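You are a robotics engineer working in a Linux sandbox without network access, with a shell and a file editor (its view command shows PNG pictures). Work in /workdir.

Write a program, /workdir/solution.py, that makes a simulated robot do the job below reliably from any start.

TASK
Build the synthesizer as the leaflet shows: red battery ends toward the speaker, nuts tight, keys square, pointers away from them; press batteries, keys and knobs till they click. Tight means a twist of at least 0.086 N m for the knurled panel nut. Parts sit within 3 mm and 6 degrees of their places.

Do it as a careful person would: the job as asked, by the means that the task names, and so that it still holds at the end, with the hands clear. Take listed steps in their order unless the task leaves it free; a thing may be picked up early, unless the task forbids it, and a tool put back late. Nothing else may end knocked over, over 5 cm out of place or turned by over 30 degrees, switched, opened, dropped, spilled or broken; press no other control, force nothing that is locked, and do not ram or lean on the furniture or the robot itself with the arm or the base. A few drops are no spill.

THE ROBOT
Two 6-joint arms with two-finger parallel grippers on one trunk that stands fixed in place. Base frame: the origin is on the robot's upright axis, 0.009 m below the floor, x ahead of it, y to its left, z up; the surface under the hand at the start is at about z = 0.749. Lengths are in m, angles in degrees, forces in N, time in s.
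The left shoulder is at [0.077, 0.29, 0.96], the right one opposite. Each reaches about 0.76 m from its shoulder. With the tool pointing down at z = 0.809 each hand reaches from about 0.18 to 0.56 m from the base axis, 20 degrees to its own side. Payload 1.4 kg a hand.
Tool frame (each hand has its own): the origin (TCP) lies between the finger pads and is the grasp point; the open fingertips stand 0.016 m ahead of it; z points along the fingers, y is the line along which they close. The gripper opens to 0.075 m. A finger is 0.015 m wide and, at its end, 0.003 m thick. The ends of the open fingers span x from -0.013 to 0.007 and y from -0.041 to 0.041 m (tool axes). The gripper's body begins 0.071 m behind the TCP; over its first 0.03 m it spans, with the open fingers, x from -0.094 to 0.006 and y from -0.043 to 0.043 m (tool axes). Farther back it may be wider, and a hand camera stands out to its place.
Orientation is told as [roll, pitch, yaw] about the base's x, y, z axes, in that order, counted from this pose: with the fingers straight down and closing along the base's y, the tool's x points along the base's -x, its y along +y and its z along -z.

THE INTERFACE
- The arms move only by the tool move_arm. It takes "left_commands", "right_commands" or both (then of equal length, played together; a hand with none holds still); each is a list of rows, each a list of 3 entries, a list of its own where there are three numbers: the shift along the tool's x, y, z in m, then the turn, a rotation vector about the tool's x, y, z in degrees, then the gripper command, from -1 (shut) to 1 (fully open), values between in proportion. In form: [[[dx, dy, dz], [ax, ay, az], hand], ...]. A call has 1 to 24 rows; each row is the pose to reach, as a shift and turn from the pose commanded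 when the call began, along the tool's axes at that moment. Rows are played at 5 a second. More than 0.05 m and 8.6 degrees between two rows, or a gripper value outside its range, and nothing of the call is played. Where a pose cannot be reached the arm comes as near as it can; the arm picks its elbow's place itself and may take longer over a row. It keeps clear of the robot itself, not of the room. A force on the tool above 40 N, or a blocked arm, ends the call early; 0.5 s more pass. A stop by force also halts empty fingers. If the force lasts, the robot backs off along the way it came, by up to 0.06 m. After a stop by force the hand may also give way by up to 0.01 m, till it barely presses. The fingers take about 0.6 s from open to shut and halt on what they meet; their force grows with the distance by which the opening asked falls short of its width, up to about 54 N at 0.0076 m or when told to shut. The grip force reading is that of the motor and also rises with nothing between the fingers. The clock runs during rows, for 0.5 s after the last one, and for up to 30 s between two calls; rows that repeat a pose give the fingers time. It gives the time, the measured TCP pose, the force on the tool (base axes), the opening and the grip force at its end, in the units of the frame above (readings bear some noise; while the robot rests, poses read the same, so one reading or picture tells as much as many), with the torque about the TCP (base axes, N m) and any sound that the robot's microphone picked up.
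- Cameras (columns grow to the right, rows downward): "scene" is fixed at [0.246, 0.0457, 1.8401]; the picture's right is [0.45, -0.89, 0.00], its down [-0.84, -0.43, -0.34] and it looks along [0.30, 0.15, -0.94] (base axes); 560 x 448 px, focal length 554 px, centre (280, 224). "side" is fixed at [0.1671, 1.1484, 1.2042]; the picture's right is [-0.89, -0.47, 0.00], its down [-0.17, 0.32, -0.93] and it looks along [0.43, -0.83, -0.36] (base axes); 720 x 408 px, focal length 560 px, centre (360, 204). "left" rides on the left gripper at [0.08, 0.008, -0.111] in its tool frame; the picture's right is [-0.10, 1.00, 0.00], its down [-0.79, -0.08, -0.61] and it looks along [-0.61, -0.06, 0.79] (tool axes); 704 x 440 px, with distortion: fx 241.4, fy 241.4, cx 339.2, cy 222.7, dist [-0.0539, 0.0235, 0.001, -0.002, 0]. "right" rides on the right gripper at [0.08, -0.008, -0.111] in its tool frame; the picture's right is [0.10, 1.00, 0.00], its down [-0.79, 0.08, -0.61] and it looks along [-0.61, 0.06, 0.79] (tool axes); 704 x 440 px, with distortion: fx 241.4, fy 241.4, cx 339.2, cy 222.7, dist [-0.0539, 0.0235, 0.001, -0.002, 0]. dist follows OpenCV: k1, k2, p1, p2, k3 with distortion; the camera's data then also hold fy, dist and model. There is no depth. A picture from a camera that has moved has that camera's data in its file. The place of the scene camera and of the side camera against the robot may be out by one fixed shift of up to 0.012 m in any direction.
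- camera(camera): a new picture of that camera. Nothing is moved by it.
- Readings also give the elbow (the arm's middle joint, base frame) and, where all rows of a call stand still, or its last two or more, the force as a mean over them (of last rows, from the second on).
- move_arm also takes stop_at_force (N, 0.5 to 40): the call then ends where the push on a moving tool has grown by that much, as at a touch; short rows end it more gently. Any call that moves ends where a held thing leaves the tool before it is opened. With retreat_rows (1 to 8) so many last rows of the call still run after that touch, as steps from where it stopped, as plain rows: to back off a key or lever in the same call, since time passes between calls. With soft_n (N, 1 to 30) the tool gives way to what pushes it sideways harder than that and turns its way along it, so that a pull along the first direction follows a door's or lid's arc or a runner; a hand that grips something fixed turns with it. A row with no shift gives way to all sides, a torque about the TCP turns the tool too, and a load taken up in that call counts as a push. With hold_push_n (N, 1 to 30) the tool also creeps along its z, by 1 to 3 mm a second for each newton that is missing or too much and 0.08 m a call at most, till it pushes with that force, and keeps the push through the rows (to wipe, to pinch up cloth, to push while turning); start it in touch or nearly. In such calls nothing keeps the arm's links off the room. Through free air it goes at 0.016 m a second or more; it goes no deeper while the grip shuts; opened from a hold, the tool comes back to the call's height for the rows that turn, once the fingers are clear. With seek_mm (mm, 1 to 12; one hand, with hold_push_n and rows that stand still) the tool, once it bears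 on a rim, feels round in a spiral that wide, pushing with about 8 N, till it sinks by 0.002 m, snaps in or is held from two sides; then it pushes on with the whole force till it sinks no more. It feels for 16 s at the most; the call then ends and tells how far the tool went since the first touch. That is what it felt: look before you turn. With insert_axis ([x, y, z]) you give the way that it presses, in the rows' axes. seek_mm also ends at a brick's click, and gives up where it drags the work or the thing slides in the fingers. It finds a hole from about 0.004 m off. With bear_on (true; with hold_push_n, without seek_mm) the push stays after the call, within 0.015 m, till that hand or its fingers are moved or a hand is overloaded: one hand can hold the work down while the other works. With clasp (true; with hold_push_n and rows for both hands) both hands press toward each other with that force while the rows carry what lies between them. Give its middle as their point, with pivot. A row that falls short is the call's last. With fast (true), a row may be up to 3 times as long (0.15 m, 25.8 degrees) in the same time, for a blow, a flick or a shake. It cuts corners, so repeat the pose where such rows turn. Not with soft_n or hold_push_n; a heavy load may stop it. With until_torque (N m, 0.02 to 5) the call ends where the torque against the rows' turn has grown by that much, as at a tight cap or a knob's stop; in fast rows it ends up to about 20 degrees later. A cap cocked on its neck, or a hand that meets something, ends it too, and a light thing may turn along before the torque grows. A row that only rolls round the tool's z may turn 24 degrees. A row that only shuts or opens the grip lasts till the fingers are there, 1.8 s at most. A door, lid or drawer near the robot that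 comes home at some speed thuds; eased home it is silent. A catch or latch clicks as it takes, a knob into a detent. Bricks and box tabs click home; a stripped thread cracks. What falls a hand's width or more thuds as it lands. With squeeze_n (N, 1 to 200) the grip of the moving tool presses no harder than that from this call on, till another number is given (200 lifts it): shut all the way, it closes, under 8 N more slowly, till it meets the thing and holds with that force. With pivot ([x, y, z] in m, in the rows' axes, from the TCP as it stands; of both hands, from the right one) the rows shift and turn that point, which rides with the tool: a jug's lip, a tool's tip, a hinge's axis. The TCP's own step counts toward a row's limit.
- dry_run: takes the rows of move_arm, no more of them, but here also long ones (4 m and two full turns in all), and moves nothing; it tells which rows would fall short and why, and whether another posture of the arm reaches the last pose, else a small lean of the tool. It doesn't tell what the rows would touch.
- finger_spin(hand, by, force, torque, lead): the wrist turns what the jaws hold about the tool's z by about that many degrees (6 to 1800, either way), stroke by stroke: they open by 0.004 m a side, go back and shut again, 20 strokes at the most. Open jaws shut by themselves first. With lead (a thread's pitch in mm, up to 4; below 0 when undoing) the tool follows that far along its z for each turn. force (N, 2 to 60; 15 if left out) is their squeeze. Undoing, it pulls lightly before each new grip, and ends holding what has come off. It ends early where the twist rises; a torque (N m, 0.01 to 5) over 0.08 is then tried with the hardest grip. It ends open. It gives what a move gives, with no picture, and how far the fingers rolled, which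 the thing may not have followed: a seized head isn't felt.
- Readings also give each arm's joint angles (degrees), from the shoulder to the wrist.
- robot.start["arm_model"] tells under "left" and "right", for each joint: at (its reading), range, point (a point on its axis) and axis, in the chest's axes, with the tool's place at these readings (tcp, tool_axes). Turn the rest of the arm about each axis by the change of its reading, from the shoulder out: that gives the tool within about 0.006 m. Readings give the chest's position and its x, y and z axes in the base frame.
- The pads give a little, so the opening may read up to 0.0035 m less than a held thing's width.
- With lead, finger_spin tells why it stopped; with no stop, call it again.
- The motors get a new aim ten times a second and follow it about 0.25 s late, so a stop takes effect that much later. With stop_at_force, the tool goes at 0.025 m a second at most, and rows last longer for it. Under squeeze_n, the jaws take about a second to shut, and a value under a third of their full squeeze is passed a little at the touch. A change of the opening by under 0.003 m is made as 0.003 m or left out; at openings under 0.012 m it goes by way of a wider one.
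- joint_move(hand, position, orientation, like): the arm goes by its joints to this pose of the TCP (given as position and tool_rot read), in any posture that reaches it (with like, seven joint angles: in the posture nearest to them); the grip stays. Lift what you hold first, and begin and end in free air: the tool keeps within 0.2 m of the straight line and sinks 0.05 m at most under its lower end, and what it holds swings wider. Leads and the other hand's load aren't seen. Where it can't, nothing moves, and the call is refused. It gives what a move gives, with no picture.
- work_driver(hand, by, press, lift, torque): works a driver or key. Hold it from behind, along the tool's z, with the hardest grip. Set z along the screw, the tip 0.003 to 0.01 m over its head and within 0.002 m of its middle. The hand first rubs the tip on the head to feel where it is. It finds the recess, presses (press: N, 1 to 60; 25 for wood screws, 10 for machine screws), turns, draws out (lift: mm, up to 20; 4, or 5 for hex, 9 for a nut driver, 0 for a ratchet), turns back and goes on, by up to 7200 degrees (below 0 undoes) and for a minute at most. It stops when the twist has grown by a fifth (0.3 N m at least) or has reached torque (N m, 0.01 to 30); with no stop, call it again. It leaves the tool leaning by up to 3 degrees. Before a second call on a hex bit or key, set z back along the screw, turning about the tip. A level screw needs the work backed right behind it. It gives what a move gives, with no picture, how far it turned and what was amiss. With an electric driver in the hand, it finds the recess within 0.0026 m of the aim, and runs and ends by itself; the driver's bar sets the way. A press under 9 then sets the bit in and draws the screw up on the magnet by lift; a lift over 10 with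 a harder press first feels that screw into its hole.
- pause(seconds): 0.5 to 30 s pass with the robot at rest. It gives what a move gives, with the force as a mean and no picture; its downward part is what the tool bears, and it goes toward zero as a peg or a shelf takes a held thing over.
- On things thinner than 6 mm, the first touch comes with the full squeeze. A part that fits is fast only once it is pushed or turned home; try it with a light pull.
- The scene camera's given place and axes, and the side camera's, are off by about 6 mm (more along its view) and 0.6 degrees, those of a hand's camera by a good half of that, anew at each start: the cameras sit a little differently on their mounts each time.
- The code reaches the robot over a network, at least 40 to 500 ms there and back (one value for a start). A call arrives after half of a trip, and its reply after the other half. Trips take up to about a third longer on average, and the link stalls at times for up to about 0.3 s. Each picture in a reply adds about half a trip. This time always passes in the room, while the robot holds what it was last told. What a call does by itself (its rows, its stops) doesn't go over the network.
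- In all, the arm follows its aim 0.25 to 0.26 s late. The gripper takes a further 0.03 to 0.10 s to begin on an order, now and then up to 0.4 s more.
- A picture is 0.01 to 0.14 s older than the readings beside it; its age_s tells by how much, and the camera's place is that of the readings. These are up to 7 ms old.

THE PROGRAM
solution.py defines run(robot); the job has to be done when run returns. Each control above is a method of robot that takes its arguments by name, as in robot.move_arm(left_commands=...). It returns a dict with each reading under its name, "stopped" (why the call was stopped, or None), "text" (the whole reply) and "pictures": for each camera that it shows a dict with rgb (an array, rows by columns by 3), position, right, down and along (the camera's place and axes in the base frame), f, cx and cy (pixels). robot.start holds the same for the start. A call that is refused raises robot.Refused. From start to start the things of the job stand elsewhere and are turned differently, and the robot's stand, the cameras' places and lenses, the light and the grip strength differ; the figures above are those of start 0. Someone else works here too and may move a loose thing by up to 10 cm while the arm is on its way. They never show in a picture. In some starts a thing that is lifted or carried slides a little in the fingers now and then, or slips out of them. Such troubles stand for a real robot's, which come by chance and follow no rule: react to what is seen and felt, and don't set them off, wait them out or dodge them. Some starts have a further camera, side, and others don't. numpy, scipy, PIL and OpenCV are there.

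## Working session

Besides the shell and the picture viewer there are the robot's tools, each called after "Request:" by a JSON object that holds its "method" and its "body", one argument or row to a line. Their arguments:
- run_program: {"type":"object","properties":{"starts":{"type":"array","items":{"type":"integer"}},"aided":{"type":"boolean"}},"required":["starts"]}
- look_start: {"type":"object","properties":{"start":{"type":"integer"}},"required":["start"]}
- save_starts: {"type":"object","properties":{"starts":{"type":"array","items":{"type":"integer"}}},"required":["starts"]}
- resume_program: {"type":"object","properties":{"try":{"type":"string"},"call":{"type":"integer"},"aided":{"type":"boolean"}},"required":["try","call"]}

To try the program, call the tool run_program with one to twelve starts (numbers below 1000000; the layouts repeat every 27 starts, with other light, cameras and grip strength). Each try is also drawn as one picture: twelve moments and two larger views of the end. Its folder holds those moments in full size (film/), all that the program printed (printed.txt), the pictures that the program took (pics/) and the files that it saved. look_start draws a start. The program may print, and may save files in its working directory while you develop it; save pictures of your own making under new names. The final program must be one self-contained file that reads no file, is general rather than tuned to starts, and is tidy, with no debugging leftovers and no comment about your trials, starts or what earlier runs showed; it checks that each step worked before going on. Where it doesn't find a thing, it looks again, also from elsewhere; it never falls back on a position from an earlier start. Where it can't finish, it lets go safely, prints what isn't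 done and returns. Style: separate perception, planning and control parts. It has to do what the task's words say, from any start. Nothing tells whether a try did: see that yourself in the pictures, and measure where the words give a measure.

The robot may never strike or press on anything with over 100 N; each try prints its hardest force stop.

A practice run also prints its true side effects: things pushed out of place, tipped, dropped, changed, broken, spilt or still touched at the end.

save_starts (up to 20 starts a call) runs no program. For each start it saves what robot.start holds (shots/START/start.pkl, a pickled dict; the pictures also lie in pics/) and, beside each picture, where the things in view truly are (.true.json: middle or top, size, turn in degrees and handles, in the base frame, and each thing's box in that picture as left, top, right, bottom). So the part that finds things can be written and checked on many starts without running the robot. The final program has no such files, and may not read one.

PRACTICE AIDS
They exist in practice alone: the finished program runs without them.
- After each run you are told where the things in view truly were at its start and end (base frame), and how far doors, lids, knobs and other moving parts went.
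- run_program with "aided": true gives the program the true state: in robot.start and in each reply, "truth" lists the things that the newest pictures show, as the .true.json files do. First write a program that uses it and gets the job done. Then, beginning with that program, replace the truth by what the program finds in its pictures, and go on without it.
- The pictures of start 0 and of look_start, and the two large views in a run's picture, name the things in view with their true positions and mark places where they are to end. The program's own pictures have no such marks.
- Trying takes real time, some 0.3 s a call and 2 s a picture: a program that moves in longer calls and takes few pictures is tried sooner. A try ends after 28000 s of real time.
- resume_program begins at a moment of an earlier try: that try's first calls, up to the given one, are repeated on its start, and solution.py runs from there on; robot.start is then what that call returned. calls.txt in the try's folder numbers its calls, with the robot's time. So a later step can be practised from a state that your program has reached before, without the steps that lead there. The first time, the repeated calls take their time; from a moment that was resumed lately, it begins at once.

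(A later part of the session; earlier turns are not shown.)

```bash
cd /workdir && wc parts/* dev/* && cat parts/h_job.py
```

```text
   167    839   6286 parts/a_geometry.py
   218   1531  11513 parts/b_shapes.py
   362   2092  18418 parts/c_track.py
   121    704   6503 parts/d_scene.py
   270   1994  16224 parts/e_find.py
   239   1783  15245 parts/f_plan.py
   211   1075  10050 parts/g_control.py
   494   2510  24265 parts/h_job.py
    54    213   3662 dev/aid.py
    16     54   1543 dev/e1.py
    37    140   3517 dev/e2.py
    56    218   5387 dev/e3.py
    25     76   2111 dev/e4.py
    16     41   1010 dev/e5.py
    81    307   4658 dev/job.py
    51    186   2958 dev/log.py
  2418  13763 133350 total
# =============================================================================
# The job 1: looking around
# =============================================================================

NUDGED = doubt((5, 5, 0), (0, 0, 3))
SLID = doubt(3, 7)


class Lookout:
    """Takes the cameras to where something is to be seen. One arm works at a time; the other waits aside."""
    # Bearing and distance from the shoulder, height over the table, outward tilt.
    PARKED = {"left": (50, 250, 185, 0), "right": (-50, 250, 185, 0)}
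    ROUNDS = {
        "left": [(50, 260, 140, 0), (40, 460, 150, 10), (18, 470, 215, 15), (15, 340, 140, 0), (0, 250, 140, 0),
                 (-15, 460, 150, 10), (-25, 330, 225, 0), (-42, 460, 140, 10), (-50, 260, 140, 0)],
        "right": [(-10, 260, 140, 0), (-5, 460, 150, 10), (20, 470, 215, 15), (42, 460, 140, 10), (22, 360, 140, 0),
                  (45, 260, 140, 0), (15, 230, 140, 0)]}

    def __init__(self, robot, scene, planner):
        self.robot, self.scene, self.planner = robot, scene, planner
        self.finder = Finder(scene)
        self.arms = {}
        self.arms.update({side: Arm(robot, scene, side, self.arms) for side in SHOULDERS})
        self.active = None
        self.random = np.random.default_rng(0)
        self.rounds_made = 0

    def posture(self, side, bearing, distance, height, tilt):
        place = shift(*SHOULDERS[side][:2], self.scene.table.pose[Z, 3] + height) @ turn(Z, bearing) @ shift(distance)
        return solve_joints(side, place @ turn(Y, -tilt) @ FINGERS_DOWN)

    def spread_arms(self):
        for side in ("right", "left"):
            self.arms[side].jump(self.posture(side, *self.PARKED[side]))

    def use(self, side):
        """Parks the arm that worked last, unless it is this one."""
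        if self.active not in (side, None):
            self.arms[self.active].travel(self.posture(self.active, *self.PARKED[self.active]))
        self.active = side
        return self.arms.get(side)

    def shoot(self, arm):
        shot = self.scene.shot(arm.side, self.robot.camera(camera=arm.side)["pictures"][arm.side])
        self.scene.recall(shot)
        if arm.opening:
            self.scene.track_fingers(shot)
        self.scene.mask_gripper(shot)
        return shot

    def shoot_from(self, side, joints):
        arm = self.use(side)
        arm.opening = 75
        arm.travel(joints)
        return self.shoot(arm)

    def circle(self, target, slant, swings=(-52, 0, 52)):
        """Shots of a point from several sides."""
        side = min(SHOULDERS, key=lambda side: norm(target - SHOULDERS[side]) - 60 * (side == self.active))
        tools = [self.planner.vantage(side, target, swing + self.random.uniform(-8, 8), slant) for swing in swings]
        return [self.shoot_from(side, self.arms[side].joints_for(tool)) for cost, tool in tools if np.isfinite(cost)]

    def follow(self, body, shots, leeway=None):
        """Tracks a body through shots, nearest first; gives how many of them show it."""
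        scene, count = self.scene, 0
        for shot in sorted(shots, key=lambda shot: norm(shot.picture.reported[:3, 3] - body.pose[:3, 3])):
            scene.recall(shot)
            count += scene.track(shot, body, 0.47, 0.25, None if count else leeway) is not None
        return count

    def views(self, shots):
        """The shots, each with its camera's pose as the long things in it tell."""
        scene, views = self.scene, []
        for shot in shots:
            scene.recall(shot)
            for body in scene.known():
                if body.kind in LONG_KINDS:
                    scene.track(shot, body, 0.42, 0.2, 4 * NUDGED if body.kind == "tray" else None)
            views.append(scene.recall(shot))
        return views

    def see_stack(self, shot):
        """Tracks the plinth with the layers on it; tells whether any of them shows."""
        self.scene.plinth.loosen(0.02 * NUDGED)
        seen = False
        for body in self.scene.layers():
            seen |= self.scene.track(shot, body, FAINTLY_SEEN, 0.05, None if seen else NUDGED) is not None
        return seen

    def find_long(self, body, shots):
        """Looks for a long thing where it was, else all over the shots. A covered plinth is found by its top layer."""
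        scene = self.scene
        top = scene.layers()[0] if body is scene.plinth else body
        if body.parent:
            body.loosen(NUDGED)
            if self.follow(top, shots, SLID * 4 if top is body and body.kind != "tray" else None):
                return True
        if top is body:
            rises = (0, 30) if body.kind in RESTS else (0,)
            return any(self.finder.long_thing(body, shots, rise) and self.follow(body, shots) for rise in rises)
        seat = top.local
        found = self.finder.long_thing(top, shots, seat[Z, 3] - RESTS[top.kind][0])
        if found:
            body.put(scene.table, flat_under(top.local @ inv(seat)), NUDGED)
        top.put(body, seat, doubt(0.5, 0.3))
        return found and self.follow(top, shots) > 0

    def survey(self):
        """Looks over the whole table with both hands, each time from other places, and finds all loose things."""
        scene, shots = self.scene, []
        loose = [part for part in scene.parts if part.kind not in LONG_KINDS and part.parent is not scene.plinth]
        for part in loose:
            part.parent = None
        for (side, stops), tray, others in zip(self.ROUNDS.items(), scene.trays, ([scene.plinth, scene.board], [scene.panel])):
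            change = self.random.uniform([-8, -20, 0, 0], [8, 0, 25, 5]) * min(self.rounds_made, 1)
            own = [self.shoot_from(side, self.posture(side, *stop + change)) for stop in stops]
            if self.find_long(tray, own):
                own += sum((self.circle(point, 17, [0]) for point in carry(tray.pose, [[70, -70, 15], [70, 70, 15]])), [])
            for body in others:
                if body.parent is not scene.plinth:
                    self.find_long(body, own)
            shots += own
        self.rounds_made += 1
        for body in [scene.plinth, scene.board, scene.panel, *scene.trays]:
            if body.parent is None:
                self.find_long(body, shots)
        views = self.views(shots)
        for name in LOOKS:
            alike = [part for part in loose if part.name == name]
            if alike:
                self.finder.small_parts(alike, views)
        scene.catch_up()

    def inspect(self, part, seat=None):
        """Looks closely at a part where it was last seen, and searches the table if it isn't there."""
        scene = self.scene
        for _ in range(3):
            if part.parent is None:
                self.survey()
            if part.parent:
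                last = part.pose
                shots = self.circle(last[:3, 3], 17 if part.kind in LONG_KINDS else 36)
                if part.kind in LONG_KINDS:
                    found = self.find_long(part, shots)
                    views = [scene.recall(shot) for shot in shots]
                else:
                    scene.plinth.loosen(0.2 * NUDGED)
                    views, home = self.views(shots), scene.plinth.pose @ seat
                    found = self.finder.small_parts([part], views, [home] * int(apart(home, last, 0) < 60))
                scene.catch_up()
                if found:
                    return self.finder.neighbours(part, views)
                self.finder.mistaken.append(last[:3, 3])
                part.parent = None
        raise Lost(f"the {part.name} isn't to be found")


# =============================================================================
# The job 2: handling the parts
# =============================================================================

class Hands:
    """Takes, fits, lays down, presses and tightens, and checks each of these."""
    SQUEEZE = {"battery": 40, "speaker": 30}

    def __init__(self, scene, planner, lookout):
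        self.scene, self.planner, self.lookout = scene, planner, lookout
        self.taken_from = self.as_taken = None

    def approach(self, part, move):
        """Brings the hand down to a part, looking on the way that it still lies there."""
        arm, grip = self.lookout.use(move.side), move.grasp.grips
        arm.opening = move.grasp.opening
        arm.hover(part.pose @ grip)
        part.loosen(doubt((1, 1, 0), (0, 0, 1), part.pose))
        if not self.scene.track(self.lookout.shoot(arm), part, 0.36, leeway=doubt((4, 4, 0), (0, 0, 3), part.pose)):
            raise Setback(f"the {part.name} isn't where it was")
        arm.settle(shift(z=16) @ part.pose @ grip, 1.2)
        if not self.scene.track(self.lookout.shoot(arm), part, 0.33):
            raise Setback(f"the {part.name} isn't under the hand")
        return arm

    def pick(self, part, move):
        arm, grasp = self.approach(part, move), move.grasp
        if abs(arm.reach(part.pose @ grasp.grips)).max() > 3.5:
            raise Setback(f"the fingers don't get around the {part.name}")
        if abs(arm.grip(self.SQUEEZE.get(part.kind, 200)) + 1 - grasp.width) > 3.2:
            raise Setback(f"the {part.name} isn't well between the fingers")
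        # The pads centre and square the part; along them it stays as it lay.
        held = moved(np.eye(4), twist_between(arm.model.pose, part.pose @ grasp.grips) * [1, 0, 1, 0, 1, 0]) @ inv(grasp.grips)
        from_tips = adjoint(inv(held) @ shift(z=FINGERTIP - 2))
        spin = 7 if part.kind == "knob" or grasp.width < 10 else 1.5
        self.taken_from = Move(0, move.side, grasp._replace(eased=grasp.grips), part.pose, False)
        self.as_taken = held, from_tips @ doubt((0.9, 0.3, 0.6), (1.2, 1.5, spin)) @ from_tips.T
        arm.load = part.put(arm.model, *self.as_taken)
        arm.lift(30)
        self.check_grip(arm)

    def holds(self, arm):
        return arm.model.opening > 0.7 * self.taken_from.grasp.width - 2

    def check_grip(self, arm):
        if not self.holds(arm):
            raise Setback(f"the {arm.load.name} has slipped out")

    def see_load(self, arm, shot):
        """Finds how the load sits in the fingers: as it was taken, or slid from there; tells whether it shows."""
        part, last = arm.load, arm.load.local
        slid = doubt((1.5, 0.3, 4), (3, 4, 3), last)
        seen = self.scene.track(shot, part.put(arm.model, *self.as_taken), 0.4, leeway=slid) is not None
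        if not seen:
            part.local = last
        return seen

    def let_go(self, arm, parent, opening):
        part, place = arm.load, arm.load.pose
        part.put(parent, inv(parent.pose) @ place, doubt(1.5, 2))
        if part is self.scene.plinth:
            part.put(parent, flat_under(part.local), NUDGED)
        arm.open_to(opening)
        arm.lift(HOVER)

    def lay(self, part, move):
        """Sets the held part down on a free place."""
        arm, tool = self.lookout.arms[move.side], move.goal @ move.grasp.eased
        arm.hover(tool)
        self.see_load(arm, self.lookout.shoot(arm))
        lowest, floor = (carry(place, part.shape.points)[:, Z].min() for place in (tool @ part.local, move.goal))
        tool = shift(z=min(floor - lowest, 8) - 0.5) @ tool
        with contextlib.suppress(Setback):
            arm.ease(tool, 5)
        if (arm.model.pose - tool)[Z, 3] > 7 and move is not self.taken_from:
            self.planner.obstructed.append(carry(move.goal, 0.7 * part.shape.points))
            raise Setback(f"something lies under the {part.name}")
        self.let_go(arm, self.scene.table, move.grasp.opening)

    def drag(self, part, move):
        """Drags a flat part along with the fingertips."""
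        arm, grip = self.approach(part, move), move.grasp.grips
        arm.ease(shift(z=-5) @ part.pose @ grip, 3)
        arm.pull(part.pose @ grip, move.goal @ grip)
        part.put(self.scene.table, inv(self.scene.table.pose) @ move.goal, NUDGED)
        arm.lift(HOVER)

    def fit(self, part, move):
        """Lowers the held part onto its seat, and lets go once it has sunk in."""
        arm, plinth, lookout = self.lookout.arms[move.side], self.scene.plinth, self.lookout
        seat, clear = inv(plinth.pose) @ move.goal, CLEAR_OF_SEAT[part.kind]

        def tool(ahead, above):
            place = plinth.pose @ shift(z=above) @ seat @ inv(part.local)
            return shift(*ahead * unit(place[:2, X])) @ place

        def height():
            return (inv(plinth.pose) @ part.pose - seat)[Z, 3]

        arm.hover(self.planner.beside(move.side, tool(0, 0), clear + 25) if part.kind in RESTS else tool(0, 0), clear + 25)
        if not lookout.see_stack(lookout.shoot(arm)):
            raise Displaced("the plinth isn't where it was")
        for offset in (0, -1.4, 1.4, -3, 3):
            self.check_grip(arm)
            for _ in range(3):
                aimed = tool(offset, clear)
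                arm.settle(aimed)
                shot = lookout.shoot(arm)
                if not self.see_load(arm, shot) and part.kind in RESTS:
                    raise Setback(f"the {part.name} hangs askew")
                if not lookout.see_stack(shot) and part.kind not in RESTS:
                    raise Displaced("the plinth isn't under the hand")
                if apart(aimed @ part.local, tool(offset, clear) @ part.local, max(part.shape.radius, 25)) < 1:
                    break
            arm.snapped = False
            arm.ease(tool(offset, -3), 2)
            rim = height()
            for radii in ((0.5, 3), (3, 4.5), (4.5, 6)) if SUNK_IN[part.kind] < rim else ():
                arm.rub(tool(offset, rim), *radii)
                if height() < rim - 2:
                    arm.ease(tool(offset, -3), 2)
                    break
            if part.kind in CLICKING and height() < SUNK_IN[part.kind] + 1:
                arm.press((10, 17, 24))
            if arm.snapped or height() < SUNK_IN[part.kind]:
                self.let_go(arm, plinth, move.grasp.opening - 4)
                return arm.snapped
            arm.lift(clear + 3)
        raise Setback(f"the {part.name} doesn't go onto its seat")

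    def push_home(self, part):
        """Presses a part that sits on its seat with the shut fingertips; tells whether it snapped."""
        move = self.planner.fingertips_on(part)
        arm, top = self.lookout.use(move.side), inv(self.scene.plinth.pose) @ move.goal @ move.grasp.grips
        arm.opening = 0
        arm.hover(move.goal @ move.grasp.grips, 25)
        if not self.lookout.see_stack(self.lookout.shoot(arm)):
            raise Displaced("the plinth isn't where it was")
        arm.settle(shift(z=7) @ self.scene.plinth.pose @ top, 1)
        arm.snapped = False
        arm.ease(shift(z=-4) @ self.scene.plinth.pose @ top, 2)
        arm.press((12, 20, 27, 33, 37))
        arm.lift(HOVER)
        return arm.snapped

    def tighten(self, nut, seat):
        """Turns a nut down stroke by stroke till it resists, then gives it a firm last twist."""
        plinth, lookout = self.scene.plinth, self.lookout
        side = min(SHOULDERS, key=lambda side: norm(nut.pose[:3, 3] - SHOULDERS[side]))
        arm, rise = lookout.use(side), np.clip(nut.local[Z, 3] - seat[Z, 3], 0, NUT_TRAVEL)

        def tool(angle, height):
            place = shift(*carry(plinth.pose @ seat, [0, 0, rise + 11.5 + height])[0])
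            return place @ turn(Z, heading(place[:3, 3] - SHOULDERS[side]) + angle) @ FINGERS_DOWN

        def sweep(start, end, step, height):
            angles = np.linspace(start, end, 2 + int(abs(end - start) / step))
            return np.array([arm.joints_for(tool(angle, height)) for angle in angles])

        arm.opening = 30
        arm.hover(tool(STROKE, 0), 22)
        for _ in range(24):
            if not lookout.see_stack(lookout.shoot(arm)):
                raise Displaced("the plinth isn't where it was")
            arm.settle(tool(STROKE, 0), 1.2)
            if abs(arm.grip(30) - 15.5) > 2.5:
                raise Setback("the nut isn't between the fingers")
            resisted = arm.wind(sweep(STROKE, -STROKE, 7.9, -5))
            angle = wrapped(heading(arm.model.pose[:3, X]) - heading(tool(0, 0)[:3, X]))
            tight = resisted and angle > STROKE - 35 and arm.wrench(arm.joints_for(tool(angle, -10)), NUT_TWIST)
            arm.open_to(30)
            if tight:
                arm.lift(HOVER)
                return True
            rise = max(rise - NUT_PITCH * (STROKE - angle) / 360, 0)
            arm.play(list(sweep(angle, STROKE, 12, 0)), fast=True)
        raise Setback("the nut doesn't get tight")

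    def recover(self):
        """After a setback: puts a held part back where it lay, and brings the hand clear."""
        arm = self.lookout.arms[self.lookout.active or "left"]
        for last_chance in (False, False, True):
            try:
                if arm.load and not last_chance:
                    arm.play([arm.aim] * 4)
                if arm.load and (last_chance or not self.holds(arm)):
                    arm.load.put(self.scene.table, flat_under(arm.load.pose) @ shift(z=10 * (arm.load.kind != "plinth")), NUDGED)
                    arm.open_to(min(arm.model.opening + 10, 75))
                    arm.lift(20)
                elif arm.load:
                    self.lay(arm.load, self.planner.set_aside(arm.load, self.taken_from))
                else:
                    arm.open_to(max(arm.opening, min(arm.model.opening + 8, 75) * (arm.opening == 0)))
                    arm.lift(20)
                return
            except Setback:
                continue


# =============================================================================
# The job 3: the leaflet's steps
# =============================================================================

def sits(kind, miss, proud):
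    """Whether a part that is off its seat by this pose stands square on it, at most that much too high."""
    askew = abs(wrapped(heading(miss[:3, X]), {"speaker": 1, "nut": 1, "key": 90}.get(kind, 360)))
    tilt = abs(np.degrees(miss[Z, X])) if kind == "battery" else lean(miss)
    aside, steepest = (3, 3) if kind in RESTS else (5.5, 14) if kind in ON_STEMS else (4, 8)
    return norm(miss[:2, 3]) < aside and -5 < miss[Z, 3] < proud and askew < 6 and tilt < steepest


class Assembly:
    ATTEMPTS = 12

    def __init__(self, robot):
        self.scene = scene = Scene(robot.start)
        self.planner = Planner(scene)
        self.lookout = Lookout(robot, scene, self.planner)
        self.hands = Hands(scene, self.planner, self.lookout)
        self.to_do = list(scene.parts[1:])
        self.drags = 0

    def build(self):
        self.lookout.spread_arms()
        self.bring_plinth(25)
        done = []
        for seat in SEATS:
            alike = [part for part in self.to_do if part.name == self.to_do[0].name]
            leftmost = max(alike, key=lambda part: part.pose[Y, 3] if part.parent else -np.inf)
            self.install(leftmost, seat)
            done.append((leftmost, seat))
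        for part, seat in self.amiss(done):
            self.to_do.append(part)
            self.install(part, seat, True)

    def amiss(self, done):
        """A last look over the work; gives the parts on the panel that don't show on their seats."""
        plinth, lookout, wrong = self.scene.plinth, self.lookout, []
        views = lookout.views(sum((lookout.circle(point, 25, (-40, 40)) for point in carry(plinth.pose, [[-60, 0, 60], [60, 0, 60]])), []))
        for part, seat in done:
            if part.kind in ON_STEMS:
                score, place, _ = lookout.finder.confirm(part, views, part.pose)
                if score < Finder.LEAST or not sits(part.kind, inv(plinth.pose @ seat) @ place, 3):
                    wrong.append((part, seat))
        self.scene.catch_up()
        return wrong

    def bring_plinth(self, near_enough):
        """Finds the plinth and, as long as its clips lie open to the hand, stands it where both hands can work on it."""
        plinth, shunned = self.scene.plinth, []
        for attempt in range(self.ATTEMPTS):
            try:
                self.lookout.inspect(plinth)
                if self.scene.speaker.parent is plinth:
                    return
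                if lean(plinth.pose) > 3:
                    self.planner.obstructed.append(carry(plinth.pose, 0.7 * plinth.shape.points))
                places = self.planner.work_places()
                if lean(plinth.pose) < 3 and apart(places, plinth.pose, STUDS[1]).min() < near_enough + 10 * attempt:
                    return
                move = self.planner.next_move(plinth, places, shunned)
                shunned.append(plinth.pose @ move.grasp.grips)
                self.hands.pick(plinth, move)
                shunned.pop()
                self.hands.lay(plinth, move)
            except Setback:
                self.hands.recover()
        raise Lost("the plinth can't be brought within reach")

    def install(self, part, seat, fast=False):
        """Brings a part onto its seat, by way of free places where need be, and makes it fast."""
        plinth, shunned, in_view, efforts = self.scene.plinth, [], False, 0

        def seated(proud=SUNK_IN[part.kind] + 1.5):
            return sits(part.kind, inv(plinth.pose @ seat) @ part.pose, proud)

        for _ in range(self.ATTEMPTS):
            move = None
            try:
                if not in_view:
                    self.lookout.inspect(part, seat)
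                if seated():
                    home = fast and (part.kind in CLICKING or efforts > 1)
                    if home or seated(2.5) and (fast or efforts > 2 or part.kind not in (*CLICKING, "nut")):
                        self.to_do.remove(part.put(plinth, seat, doubt(0.3, 0.15)))
                        return
                    part.put(plinth, inv(plinth.pose) @ part.pose, doubt(0.5, 0.5))
                    fast = self.hands.tighten(part, seat) if part.kind == "nut" else self.hands.push_home(part)
                    part.local[:3, 3], efforts = seat[:3, 3], efforts + 1
                else:
                    move, fast = self.plan(part, seat, shunned), False
                    tried = part.pose @ move.grasp.grips
                    if move.grasp.width == 0:
                        self.hands.drag(part, move)
                    else:
                        self.hands.pick(part, move)
                        fast = self.hands.fit(part, move) if move.final else self.hands.lay(part, move)
                in_view = part.parent is plinth and self.glance(part) and seated()
            except Setback as setback:
                self.hands.recover()
                in_view = False
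                if isinstance(setback, Displaced):
                    self.bring_plinth(60)
                elif move:
                    shunned.append(tried)
                    self.lookout.finder.mistaken.append(tried[:3, 3])
        raise Lost(f"the {part.name} can't be brought home")

    def plan(self, part, seat, shunned):
        goals = combine(self.scene.plinth.pose, seat, SYMMETRIES.get(part.kind, np.eye(4)))
        move = self.planner.next_move(part, goals, shunned)
        if part is self.scene.panel and move.cost > 8 + 2 * self.drags:
            drag = self.planner.drag(part, 9 if self.drags < 2 else 20)
            if np.isfinite(drag.cost):
                move, self.drags = drag, self.drags + 1
        if not np.isfinite(move.cost):
            raise Setback(f"the {part.name} is out of reach")
        return move

    def glance(self, part):
        """One look, from where the hand is, at a part that it has just left on the plinth."""
        shot = self.lookout.shoot(self.lookout.arms[self.lookout.active])
        part.loosen(doubt(1, 1.5))
        return self.lookout.see_stack(shot) and self.scene.track(shot, part, 0.45, 0.25) is not None


def run(robot):
    assembly = Assembly(robot)
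    try:
        assembly.build()
    except (Lost, Setback) as reason:
        print(f"Stopped: {reason}. Not done:", ", ".join(part.name for part in assembly.to_do))
        assembly.hands.recover()
    try:
        assembly.lookout.use(None)
    except Setback as reason:
        print("The hand could not be parked:", reason)
```

```bash
cd /workdir && cat parts/g_control.py
```

```text
# =============================================================================
# Control: moving one arm
# =============================================================================

class Setback(Exception):
    """A step has not worked; the job looks again and tries anew."""


class Displaced(Setback):
    """The plinth has been moved."""


class Lost(Exception):
    """The job can't go on."""


class Arm:
    """The joints are soft and stick, so fine moves carry a small, fading shake that works them loose."""
    FRICTION = np.array([0.3, 0.75, -0.55, 0.35, 0.45, 0.35])
    STIFFNESS = np.array([80, 80, 80, 10, 10, 5])
    TRAVEL_HEIGHT = 95
    STRETCHED_ELBOW = 62

    def __init__(self, robot, scene, side, team):
        self.robot, self.scene, self.side, self.team = robot, scene, side, team
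        self.model = scene.arms[side]
        self.aim, self.aim_known = self.model.reading, False
        self.droop = np.array([0, 0, -0.2, 0.1, -0.05, 0])
        self.opening = 75
        self.load = None
        self.snapped = False

    def tool_at(self, joints):
        return joint_frames(self.side, joints)[-1]

    def order(self, control, **arguments):
        try:
            reply = self.scene.readings = control(**arguments)
        except self.robot.Refused as refusal:
            raise Setback(str(refusal)) from refusal
        self.scene.catch_up()
        self.snapped |= any(sound in str(reply.get("heard")) for sound in ("snap", "click"))
        if reply["stopped"]:
            for arm in self.team.values():
                arm.aim, arm.aim_known = arm.model.reading, False
            raise Setback(reply["stopped"])

    def play(self, path, **options):
        """Plays joint angles, one set to a row."""
        for first in range(0, len(path), 24):
            batch, start = path[first:first + 24], self.tool_at(self.aim)
            twists = [twist_between(start, self.tool_at(joints)) for joints in batch]
            rows = [[(t[:3] / 1000).tolist(), np.degrees(t[3:]).tolist(), self.opening / 37.5 - 1] for t in twists]
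            self.order(self.robot.move_arm, **{self.side + "_commands": rows}, **options)
            self.aim = batch[-1]

    def steps(self, waypoints, mm=40, degrees=7):
        """The way from the present aim through the waypoints, cut into rows."""
        path = []
        for start, end in zip([self.aim, *waypoints], waypoints):
            tools = [self.tool_at(joints) for joints in np.linspace(start, end, 5)]
            twists = np.array([twist_between(a, b) for a, b in zip(tools, tools[1:])])
            count = 4 * max(norm(twists[:, :3], axis=1).max() / mm, np.degrees(norm(twists[:, 3:], axis=1)).max() / degrees)
            path += list(np.linspace(start, end, int(np.ceil(count - 1e-3)) + 1)[1:])
        return path

    def raised(self, joints, mm):
        """Joint angles for the tool that much higher; at full stretch the shoulder lifts it."""
        higher = solve_joints(self.side, shift(z=mm) @ self.tool_at(joints))
        if ((higher > JOINT_LOW - 1) & (higher < JOINT_HIGH + 1)).all():
            return higher
        reach = norm((self.tool_at(joints)[:3, 3] - SHOULDERS[self.side])[:2])
        return joints - np.eye(6)[1] * np.degrees(mm / reach)

    def aloft(self, joints):
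        """The same posture, raised till hand and load pass over everything."""
        points = hand_points(75)[0]
        if self.load:
            points = np.vstack([points, carry(self.load.local, self.load.shape.points)])
        lowest = carry(self.model.askew @ self.tool_at(joints + self.model.errors[0]), points)[:, Z].min()
        return self.raised(joints, max(self.scene.table.pose[Z, 3] + self.TRAVEL_HEIGHT - lowest, 0))

    def jump(self, joints):
        """A move in free air that needs no knowledge of the present aim."""
        tool = self.tool_at(joints)
        angles = Rotation.from_matrix((tool @ FINGERS_DOWN)[:3, :3]).as_euler("xyz", degrees=True)
        self.order(self.robot.joint_move, hand=self.side, position=(tool[:3, 3] / 1000).tolist(),
                   orientation=angles.tolist())
        self.aim, self.aim_known = joints, True

    def travel(self, joints):
        """Up, across and down."""
        if not self.aim_known:
            self.play(self.steps([self.raised(self.aloft(self.aim), 20)]))
            self.jump(self.aim)
        across = np.linspace(self.aim, joints, 2 + int(abs(joints - self.aim).max() / 25))
        self.play(self.steps([self.aloft(between) for between in across] + [joints]) + [joints])
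        self.aim_known = abs(self.aim - self.model.reading).max() < 4

    def hover(self, tool, height=HOVER):
        self.travel(self.raised(self.joints_for(tool), height))

    def lift(self, mm):
        self.play(self.steps([self.raised(self.aim, mm)], 12))

    def joints_for(self, tool):
        joints = self.model.reading_for(tool)
        if not np.isfinite(joints).all():
            raise Setback("out of reach")
        return joints + self.droop

    def shaken(self, path, strength=2.5):
        sizes = np.r_[np.full(len(path), strength), np.linspace(3, 0.8, 12), 0]
        rows = path + (path or [self.aim])[-1:] * 13
        return list(rows + np.outer(sizes * (-1) ** np.arange(len(rows), 0, -1), self.FRICTION))

    def ease(self, tool, mm=8):
        """A slow, shaken move; gives by how much the tool has missed its aim."""
        self.play(self.shaken(self.steps([self.joints_for(tool)], mm, 2)))
        if any(words in self.scene.readings["text"] for words in ("leant on", "robot's body")):
            self.aim_known = False
            raise Setback("something is in the arm's way")
        return self.model.pose[:3, 3] - tool[:3, 3]

    def settle(self, tool, within=0.6):
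        """Brings the tool to a pose in free air, and learns how far the joints droop there."""
        for _ in range(3):
            miss = self.ease(tool)
            self.droop += 0.25 * (self.aim - self.model.reading - self.droop)
            if norm(miss) < within:
                break

    def reach(self, tool):
        """Brings the tool to a pose close to things, making up for what it misses by; gives the last miss.

        A stretched arm ends each move some mm off by chance, shaken or not, so it is only nudged till it is there.
        """
        bias, misses = np.zeros(3), [self.ease(tool)]
        for slack in np.linspace(1, 1.8, 14):
            miss, heights = misses[-1], np.array(misses)[-3:, Z]
            arrived = norm(miss[:2]) < 1.3 * slack and abs(miss[Z] + 0.4) < 1.6 * slack
            if arrived or len(misses) > 2 and heights.min() > 1 and np.ptp(heights) < 0.8:
                break
            bias = (bias - 0.5 * miss.clip(-4, 4)).clip(-7, 7)
            if self.aim[2] < self.STRETCHED_ELBOW:
                self.play([self.joints_for(shift(*bias) @ tool)])
            else:
                self.ease(shift(*bias) @ tool)
            misses.append(self.model.pose[:3, 3] - tool[:3, 3])
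        return misses[-1]

    def open_to(self, opening):
        self.opening, self.load = opening, None
        self.play([self.aim] * 2)

    def grip(self, squeeze):
        """Shuts the jaws and gives their opening. A part that shifts as they close may stop the call."""
        self.opening, joints = 0, self.aim
        try:
            self.play([joints] * 2, squeeze_n=squeeze)
        except Setback:
            self.play([joints] * 4, squeeze_n=squeeze)
        return self.model.opening

    def yielding(self, force):
        """How far the joints give way while the fingertips push with this force."""
        frames = joint_frames(self.side, self.model.reading)
        tip = carry(frames[-1], [0, 0, FINGERTIP])[0]
        return np.degrees(np.r_[force, np.cross(tip, force)] @ joint_twists(frames) / 1000 / self.STIFFNESS)

    def press(self, forces):
        """Pushes down harder and harder till something snaps home, and eases off again."""
        touching = self.model.reading + self.droop
        for force in forces:
            if not self.snapped:
                self.play(self.steps([touching + self.yielding(-force * UP)], 6, 3))
        self.play(self.steps([touching], 12, 4))

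    def rub(self, tool, inner, outer):
        """Rubs the load around a pose in a widening spiral, bearing down lightly."""
        bearing = self.yielding(-2.5 * UP)
        offsets = turn(Z, np.arange(24) * 30)[:, :3, X] * np.linspace(inner, outer, 24)[:, None]
        path = [self.joints_for(shift(*offset) @ tool) + bearing for offset in offsets]
        self.play(self.shaken(path)[:23] + path[-1:])

    def pull(self, start, end):
        """Draws the fingertips from one pose to another while they bear down, leading them till they are there."""
        bearing, way, begun = self.yielding(-3 * UP), (end - start)[:3, 3], self.model.pose
        self.play(self.steps([self.joints_for(start) + bearing], 6, 2))
        for lead in range(-8, 25, 4):
            self.play(self.shaken(self.steps([self.joints_for(shift(*lead * unit(way)) @ end) + bearing], 3, 2), 1))
            if (self.model.pose - begun)[:3, 3] @ unit(way) > norm(way) - 3:
                break
        self.play(self.steps([self.model.reading + self.droop], 12, 4))

    def wind(self, path):
        """Turns what the jaws hold along a path, leading the joints by their friction; tells whether it resisted."""
        try:
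            self.play(list(path + 0.8 * abs(self.FRICTION) * np.tanh(np.gradient(path, axis=0) / 0.15))[1:], until_torque=0.11)
        except Setback:
            return True
        return False

    def wrench(self, joints, twist):
        """Turns on clockwise in small steps; tells whether the wrist came to bear this twist, friction aside."""
        self.play([joints] * 2, squeeze_n=200)
        for _ in range(10):
            self.play([self.aim + 0.7 * np.eye(6)[5]] * 2)
            if np.radians((self.aim - self.model.reading - self.FRICTION)[5]) * self.STIFFNESS[5] > twist:
                return True
        return False
```

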